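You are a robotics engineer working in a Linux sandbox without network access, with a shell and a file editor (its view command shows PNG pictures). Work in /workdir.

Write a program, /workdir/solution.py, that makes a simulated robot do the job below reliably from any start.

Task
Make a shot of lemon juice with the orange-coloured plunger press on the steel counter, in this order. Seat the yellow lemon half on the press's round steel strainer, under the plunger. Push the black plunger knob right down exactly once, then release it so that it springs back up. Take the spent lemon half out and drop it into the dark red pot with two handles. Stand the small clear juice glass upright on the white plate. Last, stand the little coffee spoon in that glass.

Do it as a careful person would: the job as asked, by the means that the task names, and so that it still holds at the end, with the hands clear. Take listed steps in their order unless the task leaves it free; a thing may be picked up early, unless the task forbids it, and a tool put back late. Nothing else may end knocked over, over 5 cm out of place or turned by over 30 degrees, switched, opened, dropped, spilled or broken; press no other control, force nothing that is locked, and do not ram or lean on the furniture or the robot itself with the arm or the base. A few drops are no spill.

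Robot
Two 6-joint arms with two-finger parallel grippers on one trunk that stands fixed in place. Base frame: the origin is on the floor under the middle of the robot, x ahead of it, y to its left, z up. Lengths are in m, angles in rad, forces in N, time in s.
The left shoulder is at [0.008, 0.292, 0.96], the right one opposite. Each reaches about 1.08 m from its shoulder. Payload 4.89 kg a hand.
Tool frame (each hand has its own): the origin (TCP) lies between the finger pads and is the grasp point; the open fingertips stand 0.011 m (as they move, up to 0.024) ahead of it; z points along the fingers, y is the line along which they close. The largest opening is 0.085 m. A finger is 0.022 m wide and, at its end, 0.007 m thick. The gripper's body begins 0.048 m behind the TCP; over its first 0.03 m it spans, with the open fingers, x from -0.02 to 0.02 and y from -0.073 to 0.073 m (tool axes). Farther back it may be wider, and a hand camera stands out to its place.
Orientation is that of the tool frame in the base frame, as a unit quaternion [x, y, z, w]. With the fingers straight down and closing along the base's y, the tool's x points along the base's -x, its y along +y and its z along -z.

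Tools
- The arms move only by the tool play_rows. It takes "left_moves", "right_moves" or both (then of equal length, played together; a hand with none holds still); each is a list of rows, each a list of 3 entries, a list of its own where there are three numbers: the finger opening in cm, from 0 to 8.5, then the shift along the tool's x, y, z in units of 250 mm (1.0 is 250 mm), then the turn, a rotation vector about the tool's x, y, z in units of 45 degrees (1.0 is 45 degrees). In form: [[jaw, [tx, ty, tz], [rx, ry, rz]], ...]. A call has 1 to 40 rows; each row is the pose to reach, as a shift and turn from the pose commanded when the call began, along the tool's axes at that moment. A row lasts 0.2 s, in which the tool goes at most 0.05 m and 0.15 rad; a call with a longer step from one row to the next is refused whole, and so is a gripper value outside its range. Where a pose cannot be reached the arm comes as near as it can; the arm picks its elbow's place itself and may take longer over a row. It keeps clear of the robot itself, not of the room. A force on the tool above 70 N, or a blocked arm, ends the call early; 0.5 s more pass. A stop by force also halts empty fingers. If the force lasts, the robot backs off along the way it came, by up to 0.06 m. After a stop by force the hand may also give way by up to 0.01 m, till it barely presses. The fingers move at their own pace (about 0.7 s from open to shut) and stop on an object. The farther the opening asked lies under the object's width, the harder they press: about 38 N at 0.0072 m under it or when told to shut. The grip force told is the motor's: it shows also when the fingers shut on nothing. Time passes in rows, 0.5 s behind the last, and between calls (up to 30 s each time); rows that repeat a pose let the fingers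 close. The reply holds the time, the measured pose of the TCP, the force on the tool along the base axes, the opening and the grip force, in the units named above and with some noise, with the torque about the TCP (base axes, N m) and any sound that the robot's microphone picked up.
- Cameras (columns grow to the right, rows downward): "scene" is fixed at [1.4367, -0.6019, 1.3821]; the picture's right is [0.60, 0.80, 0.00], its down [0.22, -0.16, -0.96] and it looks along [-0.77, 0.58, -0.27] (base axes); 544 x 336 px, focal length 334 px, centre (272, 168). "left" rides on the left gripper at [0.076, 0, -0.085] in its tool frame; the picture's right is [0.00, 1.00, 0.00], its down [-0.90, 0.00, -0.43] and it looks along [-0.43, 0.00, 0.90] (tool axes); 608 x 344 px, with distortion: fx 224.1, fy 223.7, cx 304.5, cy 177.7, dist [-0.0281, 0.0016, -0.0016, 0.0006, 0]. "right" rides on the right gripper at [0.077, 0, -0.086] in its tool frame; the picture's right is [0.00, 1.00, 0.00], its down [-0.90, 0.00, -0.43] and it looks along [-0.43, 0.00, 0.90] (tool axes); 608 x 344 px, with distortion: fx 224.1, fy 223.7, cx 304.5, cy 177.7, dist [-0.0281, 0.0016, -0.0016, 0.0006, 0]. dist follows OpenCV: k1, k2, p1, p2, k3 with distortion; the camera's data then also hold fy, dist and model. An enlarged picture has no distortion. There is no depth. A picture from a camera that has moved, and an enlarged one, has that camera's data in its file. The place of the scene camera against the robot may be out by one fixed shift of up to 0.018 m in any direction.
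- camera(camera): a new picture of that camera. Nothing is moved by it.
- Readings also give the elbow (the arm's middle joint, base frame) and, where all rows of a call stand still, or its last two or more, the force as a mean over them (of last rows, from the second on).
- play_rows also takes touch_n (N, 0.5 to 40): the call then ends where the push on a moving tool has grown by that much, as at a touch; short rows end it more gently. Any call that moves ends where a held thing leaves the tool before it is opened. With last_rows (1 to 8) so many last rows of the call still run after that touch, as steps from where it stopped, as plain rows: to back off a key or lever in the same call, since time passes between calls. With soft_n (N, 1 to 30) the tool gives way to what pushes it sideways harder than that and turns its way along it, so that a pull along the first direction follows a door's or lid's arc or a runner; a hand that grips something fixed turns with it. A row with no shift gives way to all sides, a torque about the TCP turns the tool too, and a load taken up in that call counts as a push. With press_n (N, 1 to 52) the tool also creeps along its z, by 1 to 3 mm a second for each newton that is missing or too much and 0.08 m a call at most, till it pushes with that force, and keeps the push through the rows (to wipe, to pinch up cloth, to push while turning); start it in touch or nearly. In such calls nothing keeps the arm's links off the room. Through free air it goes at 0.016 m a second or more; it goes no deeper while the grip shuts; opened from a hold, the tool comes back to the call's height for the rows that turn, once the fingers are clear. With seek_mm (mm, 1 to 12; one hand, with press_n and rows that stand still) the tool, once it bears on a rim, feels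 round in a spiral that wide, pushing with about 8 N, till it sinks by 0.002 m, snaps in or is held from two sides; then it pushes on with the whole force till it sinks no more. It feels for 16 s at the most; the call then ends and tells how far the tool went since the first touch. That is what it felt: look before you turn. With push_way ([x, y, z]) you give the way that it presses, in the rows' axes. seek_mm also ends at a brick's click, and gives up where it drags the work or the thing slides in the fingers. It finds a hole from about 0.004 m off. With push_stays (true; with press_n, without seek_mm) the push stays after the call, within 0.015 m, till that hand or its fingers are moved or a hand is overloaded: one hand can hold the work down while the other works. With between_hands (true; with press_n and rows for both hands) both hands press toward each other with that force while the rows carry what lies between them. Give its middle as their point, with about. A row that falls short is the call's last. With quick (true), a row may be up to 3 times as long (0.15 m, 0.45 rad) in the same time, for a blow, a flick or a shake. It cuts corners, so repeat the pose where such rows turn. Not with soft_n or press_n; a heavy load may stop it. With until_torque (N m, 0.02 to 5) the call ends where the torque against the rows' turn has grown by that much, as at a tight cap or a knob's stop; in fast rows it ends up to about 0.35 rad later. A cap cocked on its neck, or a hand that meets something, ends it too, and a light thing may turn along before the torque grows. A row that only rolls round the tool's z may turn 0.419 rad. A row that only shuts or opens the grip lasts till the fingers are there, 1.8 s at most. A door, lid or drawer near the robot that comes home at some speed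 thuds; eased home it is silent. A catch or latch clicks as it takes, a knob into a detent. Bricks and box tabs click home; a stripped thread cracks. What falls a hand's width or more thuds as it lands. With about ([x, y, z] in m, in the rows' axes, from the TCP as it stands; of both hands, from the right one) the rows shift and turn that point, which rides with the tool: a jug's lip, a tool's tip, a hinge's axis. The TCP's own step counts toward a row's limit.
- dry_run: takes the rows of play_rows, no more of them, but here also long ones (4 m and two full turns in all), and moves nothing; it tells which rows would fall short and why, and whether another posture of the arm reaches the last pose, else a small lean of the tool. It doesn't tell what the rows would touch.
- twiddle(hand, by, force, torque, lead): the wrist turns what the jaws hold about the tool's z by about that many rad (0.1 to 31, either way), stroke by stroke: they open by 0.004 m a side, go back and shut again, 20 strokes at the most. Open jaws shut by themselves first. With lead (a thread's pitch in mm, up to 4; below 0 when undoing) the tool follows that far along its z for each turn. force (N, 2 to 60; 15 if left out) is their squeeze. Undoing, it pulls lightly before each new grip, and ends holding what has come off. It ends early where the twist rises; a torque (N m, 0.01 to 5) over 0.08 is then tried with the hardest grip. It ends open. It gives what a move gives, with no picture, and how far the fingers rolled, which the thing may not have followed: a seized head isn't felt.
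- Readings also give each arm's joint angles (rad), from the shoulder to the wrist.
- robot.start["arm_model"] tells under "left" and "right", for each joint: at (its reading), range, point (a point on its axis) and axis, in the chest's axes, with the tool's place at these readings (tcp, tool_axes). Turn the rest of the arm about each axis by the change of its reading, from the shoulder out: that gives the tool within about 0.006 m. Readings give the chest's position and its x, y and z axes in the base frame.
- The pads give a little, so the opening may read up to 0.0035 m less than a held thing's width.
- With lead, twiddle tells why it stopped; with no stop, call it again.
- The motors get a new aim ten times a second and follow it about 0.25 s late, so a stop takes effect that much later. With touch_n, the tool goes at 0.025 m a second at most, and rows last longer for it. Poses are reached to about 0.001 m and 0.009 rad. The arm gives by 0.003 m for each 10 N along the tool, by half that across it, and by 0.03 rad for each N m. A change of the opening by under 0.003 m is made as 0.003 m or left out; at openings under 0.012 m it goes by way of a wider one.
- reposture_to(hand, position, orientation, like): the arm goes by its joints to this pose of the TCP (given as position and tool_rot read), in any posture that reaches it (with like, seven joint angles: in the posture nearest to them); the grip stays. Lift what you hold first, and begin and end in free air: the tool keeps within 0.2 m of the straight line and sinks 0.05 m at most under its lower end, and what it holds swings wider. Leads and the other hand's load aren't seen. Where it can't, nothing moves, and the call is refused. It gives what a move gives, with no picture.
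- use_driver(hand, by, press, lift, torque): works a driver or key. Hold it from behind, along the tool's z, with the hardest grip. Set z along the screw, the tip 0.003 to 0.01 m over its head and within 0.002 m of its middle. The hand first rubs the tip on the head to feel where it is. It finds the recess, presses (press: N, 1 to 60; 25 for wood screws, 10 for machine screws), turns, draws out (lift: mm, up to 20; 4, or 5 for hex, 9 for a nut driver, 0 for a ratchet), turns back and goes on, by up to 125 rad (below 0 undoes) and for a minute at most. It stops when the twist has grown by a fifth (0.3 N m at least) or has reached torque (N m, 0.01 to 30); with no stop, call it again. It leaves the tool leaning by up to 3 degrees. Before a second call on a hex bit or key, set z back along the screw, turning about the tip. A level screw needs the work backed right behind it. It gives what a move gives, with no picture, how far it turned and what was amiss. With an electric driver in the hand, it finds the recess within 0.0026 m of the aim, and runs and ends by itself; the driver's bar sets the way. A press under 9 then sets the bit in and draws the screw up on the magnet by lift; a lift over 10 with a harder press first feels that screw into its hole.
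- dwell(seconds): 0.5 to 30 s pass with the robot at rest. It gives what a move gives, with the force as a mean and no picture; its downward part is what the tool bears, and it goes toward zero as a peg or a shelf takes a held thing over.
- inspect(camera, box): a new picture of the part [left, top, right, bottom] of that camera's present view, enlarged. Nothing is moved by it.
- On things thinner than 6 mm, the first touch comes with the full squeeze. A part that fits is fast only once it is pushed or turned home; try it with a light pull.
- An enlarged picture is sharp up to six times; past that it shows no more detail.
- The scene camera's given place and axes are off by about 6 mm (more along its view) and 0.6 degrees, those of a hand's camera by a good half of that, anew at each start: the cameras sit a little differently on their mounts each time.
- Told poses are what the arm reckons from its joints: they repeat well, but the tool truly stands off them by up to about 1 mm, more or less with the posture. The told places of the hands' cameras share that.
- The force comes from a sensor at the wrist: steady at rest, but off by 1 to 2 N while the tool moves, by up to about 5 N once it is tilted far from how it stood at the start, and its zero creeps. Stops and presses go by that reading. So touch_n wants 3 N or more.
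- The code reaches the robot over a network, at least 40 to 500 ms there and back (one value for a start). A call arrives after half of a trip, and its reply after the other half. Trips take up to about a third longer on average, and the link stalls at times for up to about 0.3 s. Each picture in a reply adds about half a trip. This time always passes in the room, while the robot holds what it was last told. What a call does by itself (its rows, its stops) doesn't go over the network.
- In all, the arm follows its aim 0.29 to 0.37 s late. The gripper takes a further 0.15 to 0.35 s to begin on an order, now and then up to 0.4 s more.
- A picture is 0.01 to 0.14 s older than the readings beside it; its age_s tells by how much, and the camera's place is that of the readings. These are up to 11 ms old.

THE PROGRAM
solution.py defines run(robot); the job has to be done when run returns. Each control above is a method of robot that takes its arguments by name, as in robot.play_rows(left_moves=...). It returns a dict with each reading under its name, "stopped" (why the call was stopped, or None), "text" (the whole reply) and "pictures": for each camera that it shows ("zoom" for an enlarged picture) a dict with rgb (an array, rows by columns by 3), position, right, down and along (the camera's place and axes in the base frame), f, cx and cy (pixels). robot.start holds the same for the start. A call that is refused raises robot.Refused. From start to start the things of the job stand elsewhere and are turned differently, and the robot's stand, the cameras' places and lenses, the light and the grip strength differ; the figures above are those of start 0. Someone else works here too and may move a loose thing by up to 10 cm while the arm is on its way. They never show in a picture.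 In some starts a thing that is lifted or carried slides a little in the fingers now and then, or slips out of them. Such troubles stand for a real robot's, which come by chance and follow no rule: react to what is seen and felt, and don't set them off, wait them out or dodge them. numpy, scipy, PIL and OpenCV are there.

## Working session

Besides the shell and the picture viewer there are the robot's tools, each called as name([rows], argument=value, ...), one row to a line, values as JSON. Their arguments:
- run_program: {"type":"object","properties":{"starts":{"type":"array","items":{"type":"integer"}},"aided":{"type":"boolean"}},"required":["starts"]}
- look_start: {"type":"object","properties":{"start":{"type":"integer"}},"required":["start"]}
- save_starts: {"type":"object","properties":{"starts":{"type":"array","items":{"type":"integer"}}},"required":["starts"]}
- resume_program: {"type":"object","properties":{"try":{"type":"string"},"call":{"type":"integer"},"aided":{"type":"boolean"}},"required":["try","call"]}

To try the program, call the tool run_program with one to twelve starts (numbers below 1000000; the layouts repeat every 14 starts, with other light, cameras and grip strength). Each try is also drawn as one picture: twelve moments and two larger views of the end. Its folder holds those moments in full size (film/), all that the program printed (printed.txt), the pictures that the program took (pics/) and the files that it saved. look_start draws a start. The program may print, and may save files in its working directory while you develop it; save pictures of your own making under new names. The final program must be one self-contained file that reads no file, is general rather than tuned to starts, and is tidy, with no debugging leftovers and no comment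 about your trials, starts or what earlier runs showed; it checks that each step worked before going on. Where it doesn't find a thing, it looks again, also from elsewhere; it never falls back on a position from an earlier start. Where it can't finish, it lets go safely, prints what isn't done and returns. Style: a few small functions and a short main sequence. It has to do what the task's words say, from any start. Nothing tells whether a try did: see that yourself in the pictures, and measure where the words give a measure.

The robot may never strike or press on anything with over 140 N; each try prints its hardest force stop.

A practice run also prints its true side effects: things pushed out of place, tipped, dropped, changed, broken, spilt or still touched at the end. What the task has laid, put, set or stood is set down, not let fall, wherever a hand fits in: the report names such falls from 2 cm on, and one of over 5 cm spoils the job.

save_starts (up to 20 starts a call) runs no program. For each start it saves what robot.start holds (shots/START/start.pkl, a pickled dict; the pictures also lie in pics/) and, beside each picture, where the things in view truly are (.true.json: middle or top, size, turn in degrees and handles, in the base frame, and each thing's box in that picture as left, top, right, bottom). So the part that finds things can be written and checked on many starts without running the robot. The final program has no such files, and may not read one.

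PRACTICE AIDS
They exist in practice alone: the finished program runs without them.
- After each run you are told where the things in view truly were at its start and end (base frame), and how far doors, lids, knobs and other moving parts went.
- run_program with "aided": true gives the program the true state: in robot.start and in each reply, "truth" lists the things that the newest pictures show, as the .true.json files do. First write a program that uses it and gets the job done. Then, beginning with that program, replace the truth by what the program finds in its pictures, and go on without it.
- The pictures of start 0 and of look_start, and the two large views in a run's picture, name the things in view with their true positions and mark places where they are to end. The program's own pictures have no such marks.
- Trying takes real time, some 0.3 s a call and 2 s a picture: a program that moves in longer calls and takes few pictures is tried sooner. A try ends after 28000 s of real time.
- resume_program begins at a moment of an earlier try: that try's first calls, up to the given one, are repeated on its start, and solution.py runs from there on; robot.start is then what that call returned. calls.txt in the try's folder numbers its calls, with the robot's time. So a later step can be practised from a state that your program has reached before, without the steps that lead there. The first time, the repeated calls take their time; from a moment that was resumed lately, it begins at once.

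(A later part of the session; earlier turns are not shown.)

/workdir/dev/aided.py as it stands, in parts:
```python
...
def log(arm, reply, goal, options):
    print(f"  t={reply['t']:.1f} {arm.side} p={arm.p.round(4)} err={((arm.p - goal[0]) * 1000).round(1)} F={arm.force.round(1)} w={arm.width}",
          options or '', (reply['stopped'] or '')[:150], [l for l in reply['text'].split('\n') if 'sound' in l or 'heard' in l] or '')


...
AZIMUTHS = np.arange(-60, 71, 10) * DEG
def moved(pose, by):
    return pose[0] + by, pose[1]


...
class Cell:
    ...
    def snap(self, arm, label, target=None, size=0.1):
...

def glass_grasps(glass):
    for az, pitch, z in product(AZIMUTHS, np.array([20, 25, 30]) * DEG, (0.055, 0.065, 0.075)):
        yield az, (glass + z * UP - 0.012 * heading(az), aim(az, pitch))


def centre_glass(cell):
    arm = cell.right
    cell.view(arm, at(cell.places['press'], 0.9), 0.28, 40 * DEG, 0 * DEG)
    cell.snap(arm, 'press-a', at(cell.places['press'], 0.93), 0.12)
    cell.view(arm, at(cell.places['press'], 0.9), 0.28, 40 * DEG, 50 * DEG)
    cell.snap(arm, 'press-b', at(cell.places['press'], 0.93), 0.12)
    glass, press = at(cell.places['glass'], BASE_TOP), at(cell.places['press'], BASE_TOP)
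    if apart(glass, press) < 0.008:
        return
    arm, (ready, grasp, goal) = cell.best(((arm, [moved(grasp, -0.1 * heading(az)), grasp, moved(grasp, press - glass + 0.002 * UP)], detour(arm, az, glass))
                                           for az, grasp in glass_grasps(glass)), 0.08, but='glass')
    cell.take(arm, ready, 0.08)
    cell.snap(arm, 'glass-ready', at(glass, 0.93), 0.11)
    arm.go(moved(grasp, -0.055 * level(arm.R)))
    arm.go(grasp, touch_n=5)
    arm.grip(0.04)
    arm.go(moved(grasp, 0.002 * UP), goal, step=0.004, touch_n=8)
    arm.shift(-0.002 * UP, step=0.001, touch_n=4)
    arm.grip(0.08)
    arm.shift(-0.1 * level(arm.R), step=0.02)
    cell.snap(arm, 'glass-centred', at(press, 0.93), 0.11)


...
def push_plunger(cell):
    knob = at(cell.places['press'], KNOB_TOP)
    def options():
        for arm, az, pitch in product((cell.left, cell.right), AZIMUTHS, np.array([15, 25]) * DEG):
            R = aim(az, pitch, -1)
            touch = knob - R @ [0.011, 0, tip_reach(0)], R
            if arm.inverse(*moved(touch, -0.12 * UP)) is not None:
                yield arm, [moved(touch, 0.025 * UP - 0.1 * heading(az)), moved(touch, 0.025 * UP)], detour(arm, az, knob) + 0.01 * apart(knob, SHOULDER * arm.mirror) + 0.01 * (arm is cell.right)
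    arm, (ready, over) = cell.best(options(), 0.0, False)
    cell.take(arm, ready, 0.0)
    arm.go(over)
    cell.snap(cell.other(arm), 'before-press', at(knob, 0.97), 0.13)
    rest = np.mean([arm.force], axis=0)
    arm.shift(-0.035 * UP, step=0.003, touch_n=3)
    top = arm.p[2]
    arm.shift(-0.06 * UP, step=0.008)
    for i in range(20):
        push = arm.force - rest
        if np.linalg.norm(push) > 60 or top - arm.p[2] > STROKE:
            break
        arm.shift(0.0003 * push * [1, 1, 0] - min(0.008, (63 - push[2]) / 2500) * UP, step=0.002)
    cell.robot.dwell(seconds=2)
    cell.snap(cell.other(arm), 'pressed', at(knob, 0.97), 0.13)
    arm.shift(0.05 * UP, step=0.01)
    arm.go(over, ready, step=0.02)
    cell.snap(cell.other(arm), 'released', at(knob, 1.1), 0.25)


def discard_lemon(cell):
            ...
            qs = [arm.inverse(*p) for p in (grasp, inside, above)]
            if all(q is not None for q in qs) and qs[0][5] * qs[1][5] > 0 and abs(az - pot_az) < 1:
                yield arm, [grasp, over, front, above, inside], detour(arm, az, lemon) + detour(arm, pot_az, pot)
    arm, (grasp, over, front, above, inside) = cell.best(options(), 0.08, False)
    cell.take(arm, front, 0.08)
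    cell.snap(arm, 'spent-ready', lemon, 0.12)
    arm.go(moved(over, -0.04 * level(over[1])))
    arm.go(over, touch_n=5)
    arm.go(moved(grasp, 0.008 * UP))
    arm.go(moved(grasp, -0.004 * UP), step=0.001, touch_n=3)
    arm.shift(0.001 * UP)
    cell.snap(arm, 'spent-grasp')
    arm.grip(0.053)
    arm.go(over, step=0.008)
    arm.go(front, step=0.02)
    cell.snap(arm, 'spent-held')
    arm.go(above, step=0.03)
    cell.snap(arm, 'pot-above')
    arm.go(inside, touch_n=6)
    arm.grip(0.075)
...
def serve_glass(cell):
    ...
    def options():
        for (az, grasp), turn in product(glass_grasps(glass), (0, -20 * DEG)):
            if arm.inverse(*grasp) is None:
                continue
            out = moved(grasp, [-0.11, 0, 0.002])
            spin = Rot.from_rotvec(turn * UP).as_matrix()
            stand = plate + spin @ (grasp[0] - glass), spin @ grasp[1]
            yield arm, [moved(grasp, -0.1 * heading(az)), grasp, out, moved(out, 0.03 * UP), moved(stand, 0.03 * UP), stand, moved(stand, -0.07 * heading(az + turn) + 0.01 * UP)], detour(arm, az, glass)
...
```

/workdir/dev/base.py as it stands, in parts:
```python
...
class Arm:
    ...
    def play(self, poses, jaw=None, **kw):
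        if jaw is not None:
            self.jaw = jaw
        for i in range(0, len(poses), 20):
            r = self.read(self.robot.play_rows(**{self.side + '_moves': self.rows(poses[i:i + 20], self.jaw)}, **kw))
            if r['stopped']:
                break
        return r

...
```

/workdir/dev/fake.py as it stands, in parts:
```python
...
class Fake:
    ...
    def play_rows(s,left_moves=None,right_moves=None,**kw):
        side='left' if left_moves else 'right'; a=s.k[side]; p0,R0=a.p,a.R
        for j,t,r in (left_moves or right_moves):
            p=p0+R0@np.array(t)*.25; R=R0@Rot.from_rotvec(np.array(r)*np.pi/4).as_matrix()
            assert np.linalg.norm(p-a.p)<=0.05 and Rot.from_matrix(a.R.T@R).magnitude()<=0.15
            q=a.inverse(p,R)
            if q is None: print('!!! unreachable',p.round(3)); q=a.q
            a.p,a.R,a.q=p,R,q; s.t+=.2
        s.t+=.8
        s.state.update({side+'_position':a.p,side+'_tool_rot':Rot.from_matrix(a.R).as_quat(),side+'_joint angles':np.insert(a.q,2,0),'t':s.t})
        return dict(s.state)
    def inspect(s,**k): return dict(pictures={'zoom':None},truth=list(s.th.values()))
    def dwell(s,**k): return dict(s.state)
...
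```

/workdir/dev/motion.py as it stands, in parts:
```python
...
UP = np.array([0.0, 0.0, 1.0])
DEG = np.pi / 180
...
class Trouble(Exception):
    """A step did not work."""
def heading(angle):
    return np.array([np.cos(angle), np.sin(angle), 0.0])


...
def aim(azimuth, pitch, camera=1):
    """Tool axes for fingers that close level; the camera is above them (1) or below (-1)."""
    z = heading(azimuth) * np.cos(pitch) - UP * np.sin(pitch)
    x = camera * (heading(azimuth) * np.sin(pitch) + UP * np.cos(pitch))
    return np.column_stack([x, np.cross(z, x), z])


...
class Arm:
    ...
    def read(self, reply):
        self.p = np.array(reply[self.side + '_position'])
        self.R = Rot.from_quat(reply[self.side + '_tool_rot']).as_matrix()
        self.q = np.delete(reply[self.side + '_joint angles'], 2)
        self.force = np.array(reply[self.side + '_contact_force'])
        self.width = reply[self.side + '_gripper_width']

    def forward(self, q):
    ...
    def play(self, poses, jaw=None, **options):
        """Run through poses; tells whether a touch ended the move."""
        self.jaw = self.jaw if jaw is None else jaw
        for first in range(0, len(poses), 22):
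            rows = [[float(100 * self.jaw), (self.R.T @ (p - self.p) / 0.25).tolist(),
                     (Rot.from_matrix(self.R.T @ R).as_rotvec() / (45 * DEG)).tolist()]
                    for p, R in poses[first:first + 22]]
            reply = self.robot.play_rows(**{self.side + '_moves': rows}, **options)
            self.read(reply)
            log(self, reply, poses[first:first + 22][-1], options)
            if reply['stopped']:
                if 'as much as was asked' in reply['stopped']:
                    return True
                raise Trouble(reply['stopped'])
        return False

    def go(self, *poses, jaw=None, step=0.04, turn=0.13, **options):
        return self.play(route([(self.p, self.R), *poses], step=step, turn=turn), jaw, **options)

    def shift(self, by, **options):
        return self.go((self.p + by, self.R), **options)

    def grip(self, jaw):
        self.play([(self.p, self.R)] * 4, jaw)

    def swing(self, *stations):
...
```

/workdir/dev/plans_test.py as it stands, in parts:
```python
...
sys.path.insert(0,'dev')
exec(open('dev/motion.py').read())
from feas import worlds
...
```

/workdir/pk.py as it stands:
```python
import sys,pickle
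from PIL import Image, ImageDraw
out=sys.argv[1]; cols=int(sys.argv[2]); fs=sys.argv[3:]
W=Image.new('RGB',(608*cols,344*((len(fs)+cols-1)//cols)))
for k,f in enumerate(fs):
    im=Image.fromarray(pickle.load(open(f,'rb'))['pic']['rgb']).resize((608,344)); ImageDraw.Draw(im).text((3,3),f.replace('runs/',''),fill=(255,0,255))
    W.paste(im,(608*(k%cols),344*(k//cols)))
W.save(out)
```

```bash
cd /workdir && python3 - <<'EOF'
s=open('dev/motion.py').read()
s=s.replace("""        self.width = reply[self.side + '_gripper_width']
""","""        self.width, self.squeeze = reply[self.side + '_gripper_width'], reply[self.side + '_grasp_force']
""")
s=s.replace("""                raise Trouble(reply['stopped'])
        return False
""","""                raise Trouble(reply['stopped'])
            if 'out of reach' in reply['text'] and np.linalg.norm(self.p - poses[first:first + 22][-1][0]) > 0.008:
                raise Trouble('a pose is out of reach')
        return False
""")
s=s.replace("""        self.play([(self.p, self.R)] * 4, jaw)
""","""        self.jaw = jaw
        self.read(r := self.robot.play_rows(**{self.side + '_moves': [[100 * jaw, [0, 0, 0], [0, 0, 0]]] * 4}))
        log(self, r, (self.p,), {})
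""")
open('dev/motion.py','w').write(s)
s=open('dev/aided.py').read()
s=s.replace("w={arm.width}\"","w={arm.width} g={arm.squeeze}\"")
s=s.replace("""    for az, pitch, z in product(AZIMUTHS, np.array([20, 25, 30]) * DEG, (0.055, 0.065, 0.075)):
        yield az, (glass + z * UP - 0.012 * heading(az), aim(az, pitch))""","""    for az, pitch, z in product(AZIMUTHS, np.array([20, 24, 28]) * DEG, (0.056, 0.062, 0.068)):
        yield az, (glass + z * UP - short * heading(az), aim(az, pitch))""").replace("def glass_grasps(glass):","def glass_grasps(glass, short):")
s=s.replace("for az, grasp in glass_grasps(glass)), 0.08","for az, grasp in glass_grasps(glass, 0.015)), 0.08").replace("product(glass_grasps(glass), ","product(glass_grasps(glass, 0.008), ")
s=s.replace("""    arm.go(moved(grasp, 0.008 * UP))
    arm.go(moved(grasp, -0.004 * UP), step=0.001, touch_n=3)
    arm.shift(0.001 * UP)
    cell.snap(arm, 'spent-grasp')""","""    arm.go(moved(grasp, 0.008 * UP), jaw=0.07)
    arm.go(moved(grasp, -0.004 * UP), step=0.001, touch_n=3)
    arm.shift(0.0015 * UP)
    cell.snap(arm, 'spent-grasp')""")
s=s.replace("np.linalg.norm(push) > 60 or","np.linalg.norm(push) > 62 or").replace("(63 - push[2])","(66 - push[2])")
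open('dev/aided.py','w').write(s)
s=open('dev/fake.py').read()
s=s.replace("return dict(s.state)\n    def inspect","return dict(s.state,text='')\n    def inspect")
open('dev/fake.py','w').write(s)
EOF
cat dev/motion.py dev/aided.py > solution.py; python3 dev/fake.py 0 8 2 5
```

```text
start 0 cpu 2.3 t 252 T1 0.344; T1 0.439; 
   centre_glass; right 0.0238 0 55; T1 0.041; right 0.024 50 55; T1 0.027; right 0.0034 50 24; T2 0.031; 
   seat_lemon; right 0.012 20 37; T1 0.034; right 0.0112 40 31; 
   push_plunger; left 0.0156 -40 15; T1 0.094; T1 0.07; 
   discard_lemon; left 0.0108 -10 55; T1 0.054; 
   serve_glass; right 0.0179 70 24; T1 0.085; T1 0.061; 
   stand_spoon; right 0.0237 0 50; T1 0.093; right 0.0221 67 90; T1 0.075; right 0.0107 30 17; T1 0.064; T1 0.041;
start 8 cpu 1.7 t 248 T1 0.416; T1 0.478; 
   centre_glass; right 0.0238 0 55; T1 0.041; right 0.0241 50 55; T1 0.026; right 0.0199 40 28; T2 0.063; 
   seat_lemon; right 0.0221 70 37; T1 0.035; right 0.0112 40 31; 
   push_plunger; left 0.0151 -30 15; T1 0.105; T1 0.083; 
   discard_lemon; left 0.0109 -20 55; T1 0.054; 
   serve_glass; right 0.0177 40 28; T1 0.094; T1 0.06; 
   stand_spoon; right 0.0222 0 80; T1 0.064; right 0.0221 -83 90; T1 0.088; right 0.0103 40 17; T1 0.059; T1 0.059;
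start 2 cpu 2.1 t 257 T1 0.351; T1 0.437; 
   centre_glass; right 0.0239 0 55; T1 0.046; right 0.024 50 55; T1 0.027; right 0.0148 -20 24; T2 0.045; 
   seat_lemon; right 0.0123 30 37; T2 0.057; right 0.0109 40 31; 
   push_plunger; left 0.0153 -40 15; T1 0.093; T1 0.065; 
   discard_lemon; left 0.0108 -20 55; T1 0.053; 
   serve_glass; right 0.0182 70 24; T1 0.029; T1 0.06; 
   stand_spoon; right 0.0234 0 50; T1 0.079; right 0.0233 114 90; T1 0.075; right 0.0106 20 17; T1 0.084; T1 0.062;
start 5 cpu 2.0 t 247 T1 0.253; T1 0.36; 
   centre_glass; right 0.0239 0 55; T1 0.04; right 0.0239 50 55; T1 0.027; right 0.0179 -20 24; T2 0.045; 
   seat_lemon; right 0.0118 30 37; T2 0.054; right 0.0111 40 31; 
   push_plunger; left 0.0159 -50 15; T1 0.081; T1 0.04; 
   discard_lemon; left 0.0088 -20 55; T1 0.054; 
   serve_glass; right 0.0185 70 24; T1 0.085; T1 0.057; 
   stand_spoon; right 0.0236 0 50; T1 0.098; right 0.0236 -159 90; T1 0.079; right 0.0106 30 17; T1 0.074; T1 0.053;
```

run_program(starts=[0,8], aided=true)

```text
start 0: the program crashed; ended at 252 s after 125 calls; force stops 0; side effects: juice glass tipped; citrus plate was pushed out of place; picture: runs/012_start0/film.png
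truly, at the start (base frame, m): lemon half middle [0.744, -0.206, 0.902], turned -83.0 degrees; citrus press strainer top [0.88, 0.04, 1.034], turned 90.0 degrees; citrus press plunger middle [0.88, 0.04, 1.193], slid to -0.0 (shut 0.0, open 0.086); enamel pot middle [0.774, 0.434, 0.94], turned -40.0 degrees; small glass middle [0.923, 0.05, 0.942], turned -157.0 degrees; serving platter middle [0.739, -0.167, 0.894], turned -83.0 degrees; coffee spoon middle [0.716, -0.408, 0.885], turned 67.0 degrees
truly, at the end (base frame, m): lemon half middle [0.713, -0.226, 0.902], turned -105.0 degrees; citrus press strainer top [0.88, 0.04, 1.034], turned 90.0 degrees; citrus press plunger middle [0.88, 0.04, 1.193], slid to -0.0 (shut 0.0, open 0.086); enamel pot middle [0.774, 0.434, 0.94], turned -40.0 degrees; small glass middle [0.897, -0.166, 0.909], turned 129.0 degrees; serving platter middle [0.673, -0.252, 0.894], turned -102.0 degrees; coffee spoon middle [0.808, -0.319, 0.885], turned 42.0 degrees; slice of bread middle [0.769, -0.61, 0.907]; chopping board middle [0.77, -0.68, 0.89], turned -90.0 degrees; clay dish middle [1.02, -0.417, 0.896], turned 90.0 degrees; slice of bread middle [0.769, -0.745, 0.907]; toaster cancel button middle [0.985, -0.72, 0.918], slid to -0.0 (shut 0.0, open 0.002)
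truly, parts that move: citrus press plunger slides from 0 (shut) to 86 (open) mm: -0 at the start, -0 to 86 on the way, -0 at the end; brava sauce pump head slides from 0 (shut) to 30 (open) mm: -0 at the start, -0 to -0 on the way, -0 at the end; napkin drawer slides from 0 (shut) to 400 (open) mm: 0 at the start, 0 to 0 on the way, 0 at the end; dish cupboard left door turns from 0 (shut) to 105 (open) degrees: 0 at the start, 0 to 0 on the way, 0 at the end; roll drawer slides from 0 (shut) to 400 (open) mm: 0 at the start, 0 to 0 on the way, 0 at the end; alioli pump head slides from 0 (shut) to 30 (open) mm: -0 at the start, -0 to -0 on the way, -0 at the end; toaster browning dial turns from 0 (shut) to 250 (open) degrees: 100 at the start, 100 to 100 on the way, 100 at the end; toaster cancel button slides from 0 (shut) to 2 (open) mm: -0 at the start, -0 to -0 on the way, -0 at the end
 F=[-0.1 -0.3  0.4] w=0.0853 g=0.1   
PIC spoon-ready [('lemon ', [0.713, -0.226, 0.902], 0, None), ('citrus', [0.88, 0.04, 1.193], None, -0.0), ('small ', [0.897, -0.166, 0.909], 88, None), ('coffee', [0.716, -0.408, 0.885], 0, None)]
  t=239.1 right p=[ 0.6973 -0.4514  0.9156] err=[-0.3 -0.1 -0. ] F=[0.2 0.1 0.2] w=0.0299 g=0.0   
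  t=242.6 right p=[ 0.698  -0.4511  0.9038] err=[0.4 0.2 4.2] F=[-0.4  0.1  0.5] w=0.0299 g=0.1 {'touch_n': 3} stopped in row 15 (right hand): the force on the tool changed by as much as was asked; the commanded pose now lies on the row's line, as far along as  
  t=243.6 right p=[ 0.6981 -0.4509  0.9048] err=[0.1 0.2 0. ] F=[-0.2 -0.1 -0.1] w=0.0299 g=0.0   
PIC spoon-grasp [('lemon ', [0.713, -0.226, 0.902], 0, None), ('citrus', [0.88, 0.04, 1.193], None, -0.0), ('small ', [0.897, -0.166, 0.909], 88, None), ('coffee', [0.716, -0.408, 0.885], 0, None)]
  t=246.0 right p=[ 0.6981 -0.4509  0.9048] err=[0. 0. 0.] F=[-0.2  0.  -0.5] w=0.0109 g=37.2   
  t=247.8 right p=[ 0.6673 -0.4514  0.9638] err=[-0.3 -0.1  0.2] F=[-0.3  0.2 -0.3] w=0.0109 g=37.5   
PIC spoon-held [('lemon ', [0.713, -0.226, 0.902], 0, None), ('citrus', [0.88, 0.04, 1.193], None, -0.0), ('small ', [0.897, -0.166, 0.909], 88, None), ('coffee', [0.685, -0.408, 0.944], 0, None)]
plan right 0.0114 az 30 pitch 17 [ 0.848 -0.193  1.04 ]
  t=249.4 right p=[ 0.6165 -0.4519  1.0635] err=[-0.8 -0.5 -0.3] F=[-0.2  0.1 -0.9] w=0.0096 g=37.6   
travel 1 0.077
  t=251.7 right p=[ 0.7113 -0.4194  1.0647] err=[-124.5  -82.2  -18. ] F=[ 0.4 -0.6  0.2] w=0.0 g=30.0  stopped in row 9 (right hand): the held thing left the tool; the commanded pose is now the measured one ['heard: thud']
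Traceback (most recent call last):
  File "solution.py", line 542, in run
    step(cell)
    ~~~~^^^^^^
  File "solution.py", line 523, in stand_spoon
    cell.take(arm, over)
    ~~~~~~~~~^^^^^^^^^^^
  File "solution.py", line 304, in take
    self.travel(arm, pose, jaw)
    ~~~~~~~~~~~^^^^^^^^^^^^^^^^
  File "solution.py", line 294, in travel
    arm.play(way, jaw)
    ~~~~~~~~^^^^^^^^^^
  File "solution.py", line 127, in play
    raise Trouble(reply['stopped'])
<run_path>.Trouble: stopped in row 9 (right hand): the held thing left the tool; the commanded pose is now the measured one

start 8: the program ran to its end; ended at 278 s after 136 calls; force stops 0; side effects: none; picture: runs/012_start8/film.png
truly, at the start (base frame, m): lemon half middle [0.864, -0.049, 0.902], turned 79.0 degrees; citrus press strainer top [0.98, 0.09, 1.034], turned 90.0 degrees; citrus press plunger middle [0.98, 0.09, 1.193], slid to -0.0 (shut 0.0, open 0.086); enamel pot middle [0.898, 0.327, 0.94], turned 34.0 degrees; small glass middle [0.933, 0.098, 0.942], turned 11.0 degrees; serving platter middle [0.856, -0.088, 0.894], turned 79.0 degrees; coffee spoon middle [0.846, -0.351, 0.885], turned -83.0 degrees
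truly, at the end (base frame, m): lemon half middle [0.867, -0.036, 0.902], turned 80.0 degrees; citrus press strainer top [0.98, 0.09, 1.034], turned 90.0 degrees; citrus press plunger middle [0.98, 0.09, 1.193], slid to -0.0 (shut 0.0, open 0.086); enamel pot middle [0.898, 0.327, 0.94], turned 34.0 degrees; small glass middle [0.861, -0.091, 0.939], turned 23.0 degrees; serving platter middle [0.856, -0.087, 0.894], turned 78.0 degrees; coffee spoon middle [0.872, -0.084, 0.954], turned -150.0 degrees
truly, parts that move: citrus press plunger slides from 0 (shut) to 86 (open) mm: -0 at the start, -0 to 86 on the way, -0 at the end; brava sauce pump head slides from 0 (shut) to 30 (open) mm: -0 at the start, -0 to -0 on the way, -0 at the end; napkin drawer slides from 0 (shut) to 400 (open) mm: 0 at the start, 0 to 0 on the way, 0 at the end; roll drawer slides from 0 (shut) to 400 (open) mm: 0 at the start, 0 to 0 on the way, 0 at the end; alioli pump head slides from 0 (shut) to 30 (open) mm: -0 at the start, -0 to -0 on the way, -0 at the end; dish cupboard left door turns from 0 (shut) to 105 (open) degrees: 0 at the start, 0 to 0 on the way, 0 at the end
.1   
PIC spoon-grasp [('lemon ', [0.867, -0.036, 0.902], 0, None), ('citrus', [0.98, 0.09, 1.193], None, -0.0), ('small ', [0.861, -0.091, 0.939], 0, None), ('coffee', [0.846, -0.351, 0.885], 0, None)]
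  t=243.8 right p=[ 0.8409 -0.3038  0.9045] err=[0. 0. 0.] F=[-0.6  0.4  0.3] w=0.0107 g=29.8   
  t=245.6 right p=[ 0.81   -0.3049  0.9631] err=[-0.3 -0.5 -0.5] F=[-0.2  0.1 -0.6] w=0.0107 g=29.3   
PIC spoon-held [('lemon ', [0.867, -0.036, 0.902], 0, None), ('citrus', [0.98, 0.09, 1.193], None, -0.0), ('small ', [0.861, -0.091, 0.939], 0, None), ('coffee', [0.815, -0.351, 0.944], 1, None)]
plan right 0.0117 az 40 pitch 17 [ 0.819 -0.127  1.041]
  t=247.2 right p=[ 0.7593 -0.3043  1.063 ] err=[-0.7  0.6 -0.1] F=[-0.4  0.7 -0.8] w=0.0107 g=29.8   
travel 1 0.06
  t=252.4 right p=[ 0.8696 -0.0849  1.1268] err=[-0.1 -0.1  0.8] F=[0.2 2.  0.3] w=0.0107 g=30.0   
  t=253.3 right p=[ 0.87   -0.0853  1.1266] err=[ 0.3 -0.5  0.6] F=[-0.1  1.6  0.3] w=0.0107 g=30.2   
PIC spoon-over [('lemon ', [0.867, -0.036, 0.902], 0, None), ('citrus', [0.98, 0.09, 1.193], None, -0.0), ('small ', [0.861, -0.091, 0.939], 0, None), ('coffee', [0.874, -0.081, 1.076], 73, None)]
PIC spoon-over-left [('lemon ', [0.867, -0.036, 0.902], 0, None), ('citrus', [0.98, 0.09, 1.193], None, -0.0), ('small ', [0.861, -0.091, 0.939], 0, None), ('coffee', [0.874, -0.081, 1.076], 73, None)]
  t=258.9 right p=[ 0.8656 -0.0872  1.0203] err=[ 0.5  1.4 -0.7] F=[0.3 2.  1.1] w=0.0107 g=29.4 {'touch_n': 3}  
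  t=262.4 right p=[ 0.8646 -0.0885  1.0074] err=[-0.5  0.1  0.4] F=[-0.1  2.3  1.1] w=0.0107 g=29.8 {'touch_n': 3}  
  t=264.4 right p=[ 0.8646 -0.0885  1.0074] err=[0. 0. 0.] F=[0.1 1.9 1.1] w=0.0252 g=0.1   
  t=266.2 right p=[ 0.8187 -0.128   1.0408] err=[-0.4 -0.8 -0.2] F=[0.3 2.3 0.3] w=0.0255 g=0.1   
PIC spoon-stood [('lemon ', [0.867, -0.036, 0.902], 0, None), ('citrus', [0.98, 0.09, 1.193], None, -0.0), ('small ', [0.861, -0.091, 0.939], 0, None), ('coffee', [0.872, -0.084, 0.954], 75, None)]
travel 1 0.062
  t=271.6 right p=[ 0.7459 -0.3413  1.219 ] err=[-0.1 -0.1 -1.7] F=[0.  0.7 0.2] w=0.0851 g=0.1   
  t=276.2 right p=[ 0.4701 -0.4003  1.3001] err=[ 0.1 -0.3  0.1] F=[ 0.1  0.4 -0.2] w=0.0851 g=0.0   
  t=277.2 right p=[ 0.4696 -0.3999  1.3002] err=[-0.4  0.1  0.2] F=[0.1 0.6 0.4] w=0.0851 g=0.1   
PIC end [('lemon ', [0.867, -0.036, 0.902], 0, None), ('citrus', [0.98, 0.09, 1.193], None, -0.0), ('small ', [0.861, -0.091, 0.939], 0, None), ('coffee', [0.872, -0.084, 0.954], 75, None)]
```

```bash
cd /workdir && cut -c1-230 runs/012_start8/printed.txt | sed -n 20,135p
```

```text
travel 1 0.026
  t=32.2 right p=[0.9138 0.0116 1.0542] err=[-0.6 -0.2  0.5] F=[0.  1.4 0.4] w=0.0851 g=0.0   
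  t=33.2 right p=[0.914  0.012  1.0527] err=[-0.4  0.2 -1. ] F=[-0.3  1.   0.1] w=0.0851 g=0.1   
PIC press-b [('lemon ', [0.864, -0.049, 0.902], 0, None), ('citrus', [0.98, 0.09, 1.193], None, -0.0), ('small ', [0.933, 0.098, 0.942], 0, None), ('coffee', [0.846, -0.351, 0.885], 0, None)]
plan right 0.0199 az 40 pitch 28 [0.969 0.08  0.962]
travel 2 0.062
  t=38.9 right p=[ 0.7527 -0.0136  1.2181] err=[ 1.2 -0.1  1.6] F=[ 0.4  1.1 -0.2] w=0.0803 g=0.1   
  t=44.1 right p=[ 0.5699 -0.05    1.256 ] err=[0.2 0.3 0.3] F=[0.5 1.5 0.4] w=0.0803 g=0.0   
  t=49.3 right p=[0.8052 0.0132 1.0484] err=[ 0.1 -0.1 -0.2] F=[0.1 2.  0.7] w=0.0803 g=0.1   
  t=51.2 right p=[0.8456 0.0237 0.9601] err=[ 0.7 -0.4  0.1] F=[0.1 1.7 0.9] w=0.0799 g=0.0   
  t=52.2 right p=[0.8445 0.024  0.9598] err=[-0.4 -0.1 -0.2] F=[0.1 1.7 0.9] w=0.0803 g=0.0   
PIC glass-ready [('lemon ', [0.864, -0.049, 0.902], 0, None), ('citrus', [0.98, 0.09, 1.193], None, -0.0), ('small ', [0.933, 0.098, 0.942], 0, None), ('coffee', [0.846, -0.351, 0.885], 0, None)]
  t=53.6 right p=[0.8792 0.0527 0.9599] err=[-0.3 -0.2 -0.1] F=[-0.2  1.5  0. ] w=0.0803 g=0.0   
  t=56.6 right p=[0.9217 0.0883 0.9594] err=[ 0.2 -0.1 -0.6] F=[-0.2  1.7  0.4] w=0.0799 g=0.2 {'touch_n': 5}  
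  t=58.6 right p=[0.9216 0.0882 0.9595] err=[0. 0. 0.] F=[0.  1.3 0.3] w=0.0592 g=29.5   
  t=61.9 right p=[0.969  0.0802 0.962 ] err=[ 0.5 -0.2  0. ] F=[ 0.1  1.7 -1.3] w=0.0592 g=29.6 {'touch_n': 8}  
  t=63.3 right p=[0.969  0.0806 0.9603] err=[0.  0.4 0.3] F=[ 0.1  1.9 -0.6] w=0.0592 g=29.4 {'touch_n': 4}  
  t=65.4 right p=[0.969  0.0806 0.9602] err=[0. 0. 0.] F=[0.1 1.9 0.7] w=0.0803 g=0.1   
  t=67.4 right p=[0.8921 0.0162 0.96  ] err=[-0.3 -0.1 -0.2] F=[0.8 1.9 0.3] w=0.0803 g=0.0   
PIC glass-centred [('lemon ', [0.864, -0.049, 0.902], 0, None), ('citrus', [0.98, 0.09, 1.193], None, -0.0), ('small ', [0.981, 0.09, 0.942], 0, None), ('coffee', [0.846, -0.351, 0.885], 0, None)]
== seat_lemon
plan right 0.0221 az 70 pitch 37 [ 0.861 -0.056  0.912]
travel 1 0.035
  t=70.7 right p=[ 0.8477 -0.094   0.9927] err=[ 0.  -0.1  0.6] F=[0.6 2.  0.2] w=0.0762 g=0.1   
  t=71.6 right p=[ 0.8479 -0.0937  0.9918] err=[ 0.2  0.2 -0.3] F=[0.6 1.8 0.7] w=0.0762 g=0.0   
PIC lemon-ready [('lemon ', [0.864, -0.049, 0.902], 0, None), ('citrus', [0.98, 0.09, 1.193], None, -0.0), ('small ', [0.981, 0.09, 0.942], 0, None), ('coffee', [0.846, -0.351, 0.885], 0, None)]
  t=73.1 right p=[ 0.8612 -0.0562  0.9481] err=[-0.2  0.1  1. ] F=[0.2 1.5 1.1] w=0.0762 g=0.1   
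  t=76.2 right p=[ 0.8613 -0.0562  0.9116] err=[-0.1  0.1 -0.5] F=[0.4 1.3 1.1] w=0.0762 g=0.0 {'touch_n': 4}  
PIC lemon-grasp [('lemon ', [0.864, -0.049, 0.902], 0, None), ('citrus', [0.98, 0.09, 1.193], None, -0.0), ('small ', [0.981, 0.09, 0.942], 0, None), ('coffee', [0.846, -0.351, 0.885], 0, None)]
  t=78.5 right p=[ 0.8613 -0.0562  0.9115] err=[0. 0. 0.] F=[0.4 1.3 0.9] w=0.0614 g=1.6  stopped in row 4 (right hand): the held thing left the tool; the commanded pose is now the measured one 
  t=80.6 right p=[ 0.8609 -0.0559  0.9612] err=[-0.4  0.3 -0.3] F=[0.2 1.2 0.3] w=0.0548 g=0.0   
PIC lemon-held [('lemon ', [0.864, -0.048, 0.902], 0, None), ('citrus', [0.98, 0.09, 1.193], None, -0.0), ('small ', [0.981, 0.09, 0.942], 0, None), ('coffee', [0.846, -0.351, 0.885], 0, None)]
plan right 0.0112 az 40 pitch 31 [0.972 0.084 1.056]
  t=83.5 right p=[0.8859 0.0096 1.072 ] err=[ 0.8 -0.8  0. ] F=[0.3 1.1 0. ] w=0.0548 g=0.1   
PIC strainer-front [('lemon ', [0.864, -0.048, 0.902], 0, None), ('citrus', [0.98, 0.09, 1.193], None, -0.0), ('small ', [0.981, 0.09, 0.942], 0, None), ('coffee', [0.846, -0.351, 0.885], 0, None)]
  t=85.0 right p=[0.9378 0.0561 1.0719] err=[-0.9  0.8 -0.1] F=[0.1 1.3 0.6] w=0.0548 g=0.0   
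  t=87.4 right p=[0.9702 0.0805 1.072 ] err=[ 0.9 -0.6  0. ] F=[0.2 1.3 0.2] w=0.0548 g=0.1 {'touch_n': 5}  
  t=90.3 right p=[0.9727 0.0842 1.0561] err=[0.3 0.6 0.1] F=[-0.2  1.5  0.4] w=0.0548 g=0.1 {'touch_n': 3}  
  t=92.3 right p=[0.9728 0.0841 1.0561] err=[0. 0. 0.] F=[0.2 1.3 0.7] w=0.074 g=0.0   
  t=94.9 right p=[0.8839 0.0101 1.072 ] err=[-1.2 -0.3  0. ] F=[0.8 1.8 0.1] w=0.074 g=0.0   
PIC seated [('lemon ', [0.864, -0.048, 0.902], 0, None), ('citrus', [0.98, 0.09, 1.193], None, -0.0), ('small ', [0.981, 0.09, 0.942], 0, None), ('coffee', [0.846, -0.351, 0.885], 0, None)]
== push_plunger
plan left 0.0151 az -30 pitch 15 [0.962 0.1   1.337]
travel 1 0.106
  t=100.3 right p=[ 0.7369 -0.3126  1.2622] err=[ 1.7  0.  -0.2] F=[0.  0.2 0.1] w=0.0847 g=0.1   
  t=104.5 right p=[ 0.4702 -0.3998  1.3002] err=[0.2 0.2 0.2] F=[ 0.3  0.  -0.4] w=0.0847 g=0.1   
  t=105.5 right p=[ 0.4696 -0.4003  1.3   ] err=[-0.4 -0.3  0. ] F=[0.1 0.2 0.1] w=0.0847 g=0.0   
travel 1 0.083
  t=110.6 left p=[0.8315 0.2398 1.354 ] err=[-0.4 -1.6  0.9] F=[ 1.3 -0.4 -1.5] w=0.0 g=24.2   
  t=112.6 left p=[0.876  0.1506 1.3373] err=[0.2 0.4 0.5] F=[ 2.2 -0.9 -1.3] w=0.0 g=24.6   
  t=113.5 left p=[0.8759 0.15   1.3358] err=[ 0.1 -0.2 -1. ] F=[ 2.4 -0.5 -1.3] w=0.0 g=24.3   
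  t=115.0 left p=[0.9627 0.1006 1.3373] err=[0.3 0.4 0.5] F=[ 3.4 -1.3 -1.4] w=0.0 g=24.0   
PIC before-press [('lemon ', [0.864, -0.048, 0.902], 0, None), ('citrus', [0.98, 0.09, 1.193], None, -0.0), ('small ', [0.981, 0.09, 0.942], 0, None), ('coffee', [0.846, -0.351, 0.885], 0, None)]
  t=118.4 left p=[0.9622 0.1006 1.3102] err=[-0.5  0.   7.9] F=[ 3.  -1.6 -0.3] w=0.0 g=19.8 {'touch_n': 3} stopped in row 12 (left hand): the force on the tool changed by as much as was asked; the commanded pose now lies on the r
  t=120.8 left p=[0.9614 0.1006 1.2547] err=[-0.8  0.   4.5] F=[ 2.6 -0.7  8.7] w=0.0 g=20.2   
  t=122.5 left p=[0.9612 0.1006 1.2477] err=[ 0.  -0.2  1. ] F=[ 6.7 -1.1 10.2] w=0.0 g=20.0   
  t=124.3 left p=[0.9613 0.101  1.2398] err=[-0.9  0.3  0.1] F=[ 3.9 -3.1 10.8] w=0.0 g=20.2   
  t=126.0 left p=[0.9613 0.1006 1.2328] err=[-0.1  0.1  1. ] F=[ 4.2 -0.4 11.5] w=0.0 g=20.0   
  t=127.8 left p=[0.9614 0.1008 1.226 ] err=[-0.1 -0.1  1.2] F=[ 6.2 -1.2 12.9] w=0.0 g=20.0   ['heard: thud']
  t=129.5 left p=[0.9611 0.1008 1.2238] err=[-1.1 -0.   5.8] F=[ 5.1 -2.8 22.9] w=0.0 g=19.9   
PIC pressed [('lemon ', [0.864, -0.048, 0.902], 0, None), ('citrus', [0.98, 0.09, 1.107], None, 0.086), ('small ', [0.981, 0.09, 0.942], 0, None), ('coffee', [0.846, -0.351, 0.885], 0, None)]
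  t=134.5 left p=[0.9625 0.1007 1.2648] err=[ 1.4 -0.1 -9. ] F=[-1.5 -0.2  6.5] w=0.0 g=20.0   
  t=137.1 left p=[0.8787 0.1498 1.3326] err=[ 2.9 -0.4 -4.2] F=[ 3.6 -0.4 -1.7] w=0.0 g=23.8   
PIC released [('lemon ', [0.864, -0.048, 0.902], 0, None), ('citrus', [0.98, 0.09, 1.193], None, -0.0), ('small ', [0.981, 0.09, 0.942], 0, None), ('coffee', [0.846, -0.351, 0.885], 0, None)]
== discard_lemon
plan left 0.0138 az -20 pitch 55 [0.931 0.315 0.94 ]
travel 1 0.077
  t=143.3 left p=[0.8083 0.0555 1.1347] err=[-0.7  0.   0.1] F=[ 3.3 -0.9 -1.6] w=0.0807 g=0.1   
  t=145.4 left p=[0.7693 0.0312 1.0783] err=[-0.6  0.2  0.4] F=[ 3.  -0.7 -0.5] w=0.0807 g=0.1   
  t=146.4 left p=[0.7695 0.031  1.0779] err=[-0.4  0.   0. ] F=[ 3.2 -0.5 -0.4] w=0.0807 g=0.0   
PIC spent-ready [('lemon ', [0.864, -0.048, 0.902], 0, None), ('citrus', [0.98, 0.09, 1.193], None, -0.0), ('small ', [0.981, 0.09, 0.942], 0, None), ('coffee', [0.846, -0.351, 0.885], 0, None)]
  t=147.8 left p=[ 0.8234 -0.0133  1.0778] err=[-0.1  0.7 -0.1] F=[ 2.2 -0.9 -1. ] w=0.0807 g=0.1   
  t=150.2 left p=[ 0.8549 -0.0403  1.0775] err=[ 0.8 -0.6 -0.4] F=[ 3.  -0.7 -1.2] w=0.0807 g=0.0 {'touch_n': 5}  
  t=151.7 left p=[ 0.8542 -0.0399  1.0616] err=[ 0.1 -0.2  0.7] F=[ 3.2 -1.4 -0.9] w=0.0707 g=0.1   
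  t=155.1 left p=[ 0.8539 -0.0396  1.0487] err=[-0.2  0.1 -0.2] F=[ 2.5 -0.9 -1.4] w=0.0707 g=0.0 {'touch_n': 3}  
  t=156.0 left p=[ 0.854  -0.0396  1.0497] err=[ 0.1  0.  -0.5] F=[ 2.8 -0.6 -1.4] w=0.0707 g=0.0   
PIC spent-grasp [('lemon ', [0.864, -0.048, 0.902], 0, None), ('citrus', [0.98, 0.09, 1.193], None, -0.0), ('small ', [0.981, 0.09, 0.942], 0, None), ('coffee', [0.846, -0.351, 0.885], 0, None)]
  t=158.3 left p=[ 0.8543 -0.0393  1.0502] err=[0. 0. 0.] F=[ 2.3 -0.5 -1.9] w=0.0536 g=0.2   
  t=159.8 left p=[ 0.854  -0.0401  1.0772] err=[-0.1 -0.4 -0.7] F=[ 2.6 -0.1 -2.2] w=0.0536 g=0.1   
  t=161.8 left p=[0.7694 0.0312 1.0781] err=[-0.5  0.2  0.2] F=[ 3.2 -1.  -1.5] w=0.0536 g=0.0   
PIC spent-held [('lemon ', [0.864, -0.048, 0.902], 0, None), ('citrus', [0.98, 0.09, 1.193], None, -0.0), ('small ', [0.981, 0.09, 0.942], 0, None), ('coffee', [0.846, -0.351, 0.885], 0, None)]
  t=165.1 left p=[0.9211 0.3184 1.0656] err=[-0.4 -0.   0.6] F=[ 0.4  0.  -0.3] w=0.0536 g=0.0   
PIC pot-above [('lemon ', [0.864, -0.048, 0.902], 0, None), ('citrus', [0.98, 0.09, 1.193], None, -0.0), ('small ', [0.981, 0.09, 0.942], 0, None), ('coffee', [0.846, -0.351, 0.885], 0, None)]
  t=171.2 left p=[0.9311 0.3152 0.9398] err=[ 0.2  0.2 -0.2] F=[ 1.  0. -1.] w=0.0536 g=0.1 {'touch_n': 6}  
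  t=173.1 left p=[0.9311 0.3153 0.9398] err=[0. 0. 0.] F=[ 0.9  0.2 -0.8] w=0.0755 g=0.2   
  t=174.8 left p=[0.921  0.3177 1.0648] err=[-0.5 -0.7 -0.2] F=[ 1.   0.3 -1.3] w=0.0755 g=0.0   
PIC pot-after [('lemon ', [0.864, -0.048, 0.902], 0, None), ('citrus', [0.98, 0.09, 1.193], None, -0.0), ('small ', [0.981, 0.09, 0.942], 0, None), ('coffee', [0.846, -0.351, 0.885], 0, None)]
== serve_glass
plan right 0.0172 az 40 pitch 28 [ 0.796 -0.138  0.97 ]
travel 1 0.094
  t=180.9 left p=[0.6556 0.4151 1.2641] err=[-0.1  0.9 -0.6] F=[ 1.3  0.7 -1.2] w=0.0851 g=0.1   
  t=184.3 left p=[0.4701 0.4006 1.2995] err=[ 0.1  0.6 -0.5] F=[ 0.  -0.3 -0.5] w=0.0851 g=0.0   
  t=185.2 left p=[0.4696 0.3994 1.3003] err=[-0.4 -0.6  0.3] F=[ 0.4 -0.2  0. ] w=0.0851 g=0.0   
travel 1 0.06
  t=190.4 right p=[ 0.8294 -0.2623  1.1856] err=[-0.4 -0.2 -4.4] F=[-0.9  0.5  0.3] w=0.0799 g=0.1   
  t=194.8 right p=[0.8964 0.0208 0.9614] err=[-1.9  0.2  1.4] F=[0.4 1.6 0.5] w=0.0799 g=0.1   
  t=195.7 right p=[0.8983 0.0199 0.959 ] err=[ 0.  -0.7 -1. ] F=[0.2 1.7 0.3] w=0.0799 g=0.1   
PIC juice-ready [('lemon ', [0.864, -0.048, 0.902], 0, None), ('citrus', [0.98, 0.09, 1.193], None, -0.0), ('small ', [0.981, 0.09, 0.942], 0, None), ('coffee', [0.846, -0.351, 0.885], 0, None)]
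  t=197.2 right p=[0.9325 0.0503 0.9605] err=[-0.3  0.9  0.5] F=[-0.1  1.5 -0.1] w=0.0799 g=0.1   
  t=200.1 right p=[0.975  0.0843 0.9595] err=[ 0.1 -0.6 -0.5] F=[-0.3  1.4  0.3] w=0.0799 g=0.0 {'touch_n': 5}  
  t=202.3 right p=[0.9749 0.0843 0.9597] err=[0. 0. 0.] F=[-0.7  1.1  1.3] w=0.0599 g=29.9   
  t=207.4 right p=[0.8709 0.0855 0.962 ] err=[1.  0.6 0. ] F=[ 0.7  2.  -1.3] w=0.0599 g=29.7 {'touch_n': 8}  
  t=208.4 right p=[0.8652 0.085  0.9618] err=[ 0.3  0.1 -0.2] F=[ 0.2  2.2 -1.4] w=0.0599 g=29.4 {'touch_n': 8}  
PIC juice-held [('lemon ', [0.864, -0.048, 0.902], 0, None), ('citrus', [0.98, 0.09, 1.193], None, -0.0), ('small ', [0.872, 0.091, 0.944], 0, None), ('coffee', [0.846, -0.351, 0.885], 0, None)]
  t=212.5 right p=[ 0.8493 -0.0935  0.9898] err=[-0.6 -0.4 -0.2] F=[ 0.1  2.  -1.7] w=0.0599 g=29.5   
PIC juice-over [('lemon ', [0.864, -0.048, 0.902], 0, None), ('citrus', [0.98, 0.09, 1.193], None, -0.0), ('small ', [0.856, -0.088, 0.972], 0, None), ('coffee', [0.846, -0.351, 0.885], 0, None)]
  t=214.3 right p=[ 0.8495 -0.0939  0.9707] err=[-0.4 -0.8  2.7] F=[-2.2 -1.5  5.1] w=0.0588 g=29.3   
  t=215.8 right p=[ 0.8493 -0.0944  0.9708] err=[-0.6 -1.3 18.8] F=[0.2 0.6 1.1] w=0.0588 g=29.4 {'touch_n': 3} stopped in row 4 (right hand): the force on the tool changed by as much as was asked; the commanded pose now lies on t
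  t=217.7 right p=[ 0.8496 -0.0934  0.9709] err=[0. 0. 0.] F=[0.4 1.8 0.5] w=0.0799 g=0.1   
  t=219.5 right p=[ 0.7956 -0.1377  0.9695] err=[-0.6  0.4 -0.5] F=[0.4 2.2 0.7] w=0.0799 g=0.1   
  t=220.7 right p=[ 0.7735 -0.157   1.0292] err=[ 0.9 -0.1 -0.3] F=[0.5 1.4 0.2] w=0.0799 g=0.2   
PIC served [('lemon ', [0.867, -0.036, 0.902], 0, None), ('citrus', [0.98, 0.09, 1.193], None, -0.0), ('small ', [0.861, -0.091, 0.939], 0, None), ('coffee', [0.846, -0.351, 0.885], 0, None)]
== stand_spoon
plan right 0.0222 az 0 pitch 80 [ 0.81  -0.351  1.081]
travel 1 0.066
  t=226.2 right p=[ 0.8403 -0.2942  1.0459] err=[-0.7  0.3  0.3] F=[ 0.   1.1 -0.2] w=0.0851 g=0.0   
```

View /workdir/runs/012_start8/film.png

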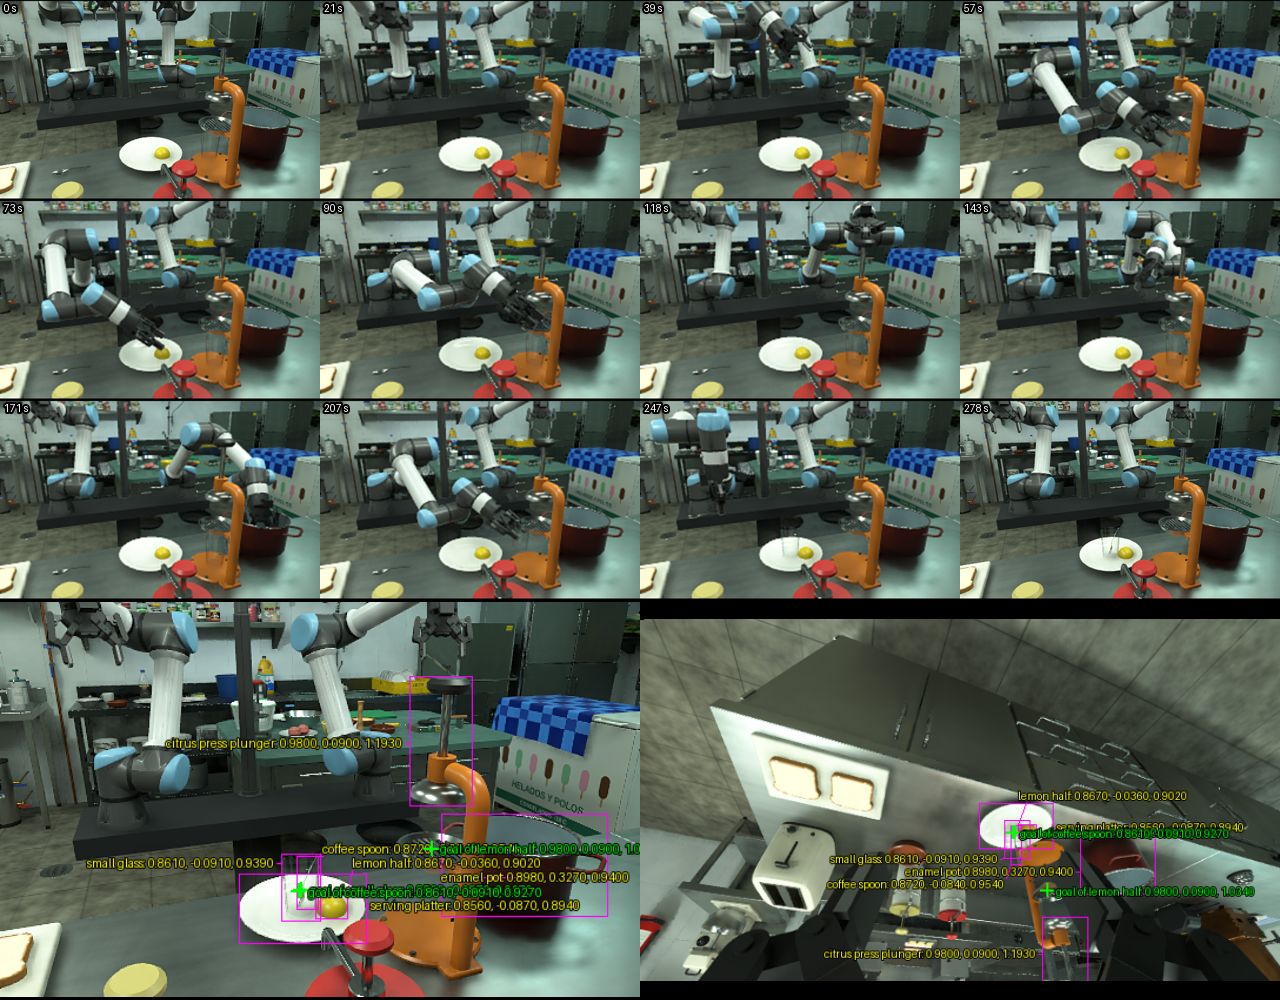

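```bash
cd /workdir && for r in 012_start0 009_start0 009_start8; do echo $r; cut -c1-250 runs/$r/printed.txt | grep -A14 "== seat_lemon" | grep -v ^PIC; done; python3 pk.py /tmp/m.png 2 runs/012_start8/*lemon-{ready,grasp,held}.pkl runs/012_start0/*lemon-{ready,grasp,held}.pkl
```

```text
012_start0
== seat_lemon
plan right 0.0126 az 30 pitch 37 [ 0.746 -0.192  0.912]
travel 1 0.035
  t=66.6 right p=[ 0.7125 -0.2123  0.9928] err=[ 0.9 -0.4  0.7] F=[1.4 1.4 0.9] w=0.0767 g=0.1   
  t=67.6 right p=[ 0.7112 -0.2122  0.9918] err=[-0.4 -0.3 -0.3] F=[1.6 1.5 0.7] w=0.0767 g=0.1   
  t=69.0 right p=[ 0.7467 -0.1918  0.9469] err=[ 0.4  0.1 -0.2] F=[2.2 0.8 0.8] w=0.0767 g=0.1   
  t=72.1 right p=[ 0.7465 -0.1921  0.9127] err=[ 0.2 -0.2  0.6] F=[2.  1.1 0.7] w=0.0767 g=0.1 {'touch_n': 4}  
  t=74.3 right p=[ 0.7464 -0.192   0.9126] err=[0. 0. 0.] F=[2.3 1.2 1.1] w=0.0533 g=0.0  stopped in row 4 (right hand): the held thing left the tool; the commanded pose is now the measured one 
  t=76.0 right p=[ 0.7465 -0.192   0.9625] err=[ 0.1  0.  -0.1] F=[ 1.4  0.8 -0.8] w=0.0533 g=0.0   
plan right 0.0112 az 40 pitch 31 [0.872 0.034 1.056]
  t=78.9 right p=[ 0.7848 -0.0395  1.0716] err=[-0.3  0.1 -0.4] F=[1.9 0.9 0.5] w=0.0533 g=0.2   
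009_start0
009_start8
== seat_lemon
plan right 0.0221 az 70 pitch 37 [ 0.861 -0.056  0.912]
travel 1 0.033
  t=70.6 right p=[ 0.8481 -0.0943  0.9929] err=[ 0.4 -0.4  0.8] F=[ 1.   1.5 -0.1] w=0.0759   
  t=71.5 right p=[ 0.847  -0.0938  0.9922] err=[-0.7  0.1  0.1] F=[0.3 1.7 0.9] w=0.0759   
  t=73.1 right p=[ 0.8613 -0.056   0.9463] err=[-0.1  0.3 -0.8] F=[0.6 1.2 0.5] w=0.0759   
  t=76.3 right p=[ 0.8614 -0.0561  0.9128] err=[0.  0.2 0.7] F=[0.3 1.6 1.1] w=0.0759 {'touch_n': 4}  
  t=78.6 right p=[ 0.8614 -0.0561  0.9129] err=[0.  0.  0.1] F=[0.6 2.1 1.2] w=0.0536   
  t=80.1 right p=[ 0.8615 -0.0562  0.9624] err=[ 0.1 -0.1 -0.5] F=[ 0.   2.1 -0.8] w=0.0536   
plan right 0.0112 az 40 pitch 31 [0.972 0.084 1.056]
  t=83.0 right p=[0.8851 0.0093 1.0722] err=[ 0.  -1.1  0.2] F=[ 0.4  1.3 -0.2] w=0.0536   
```

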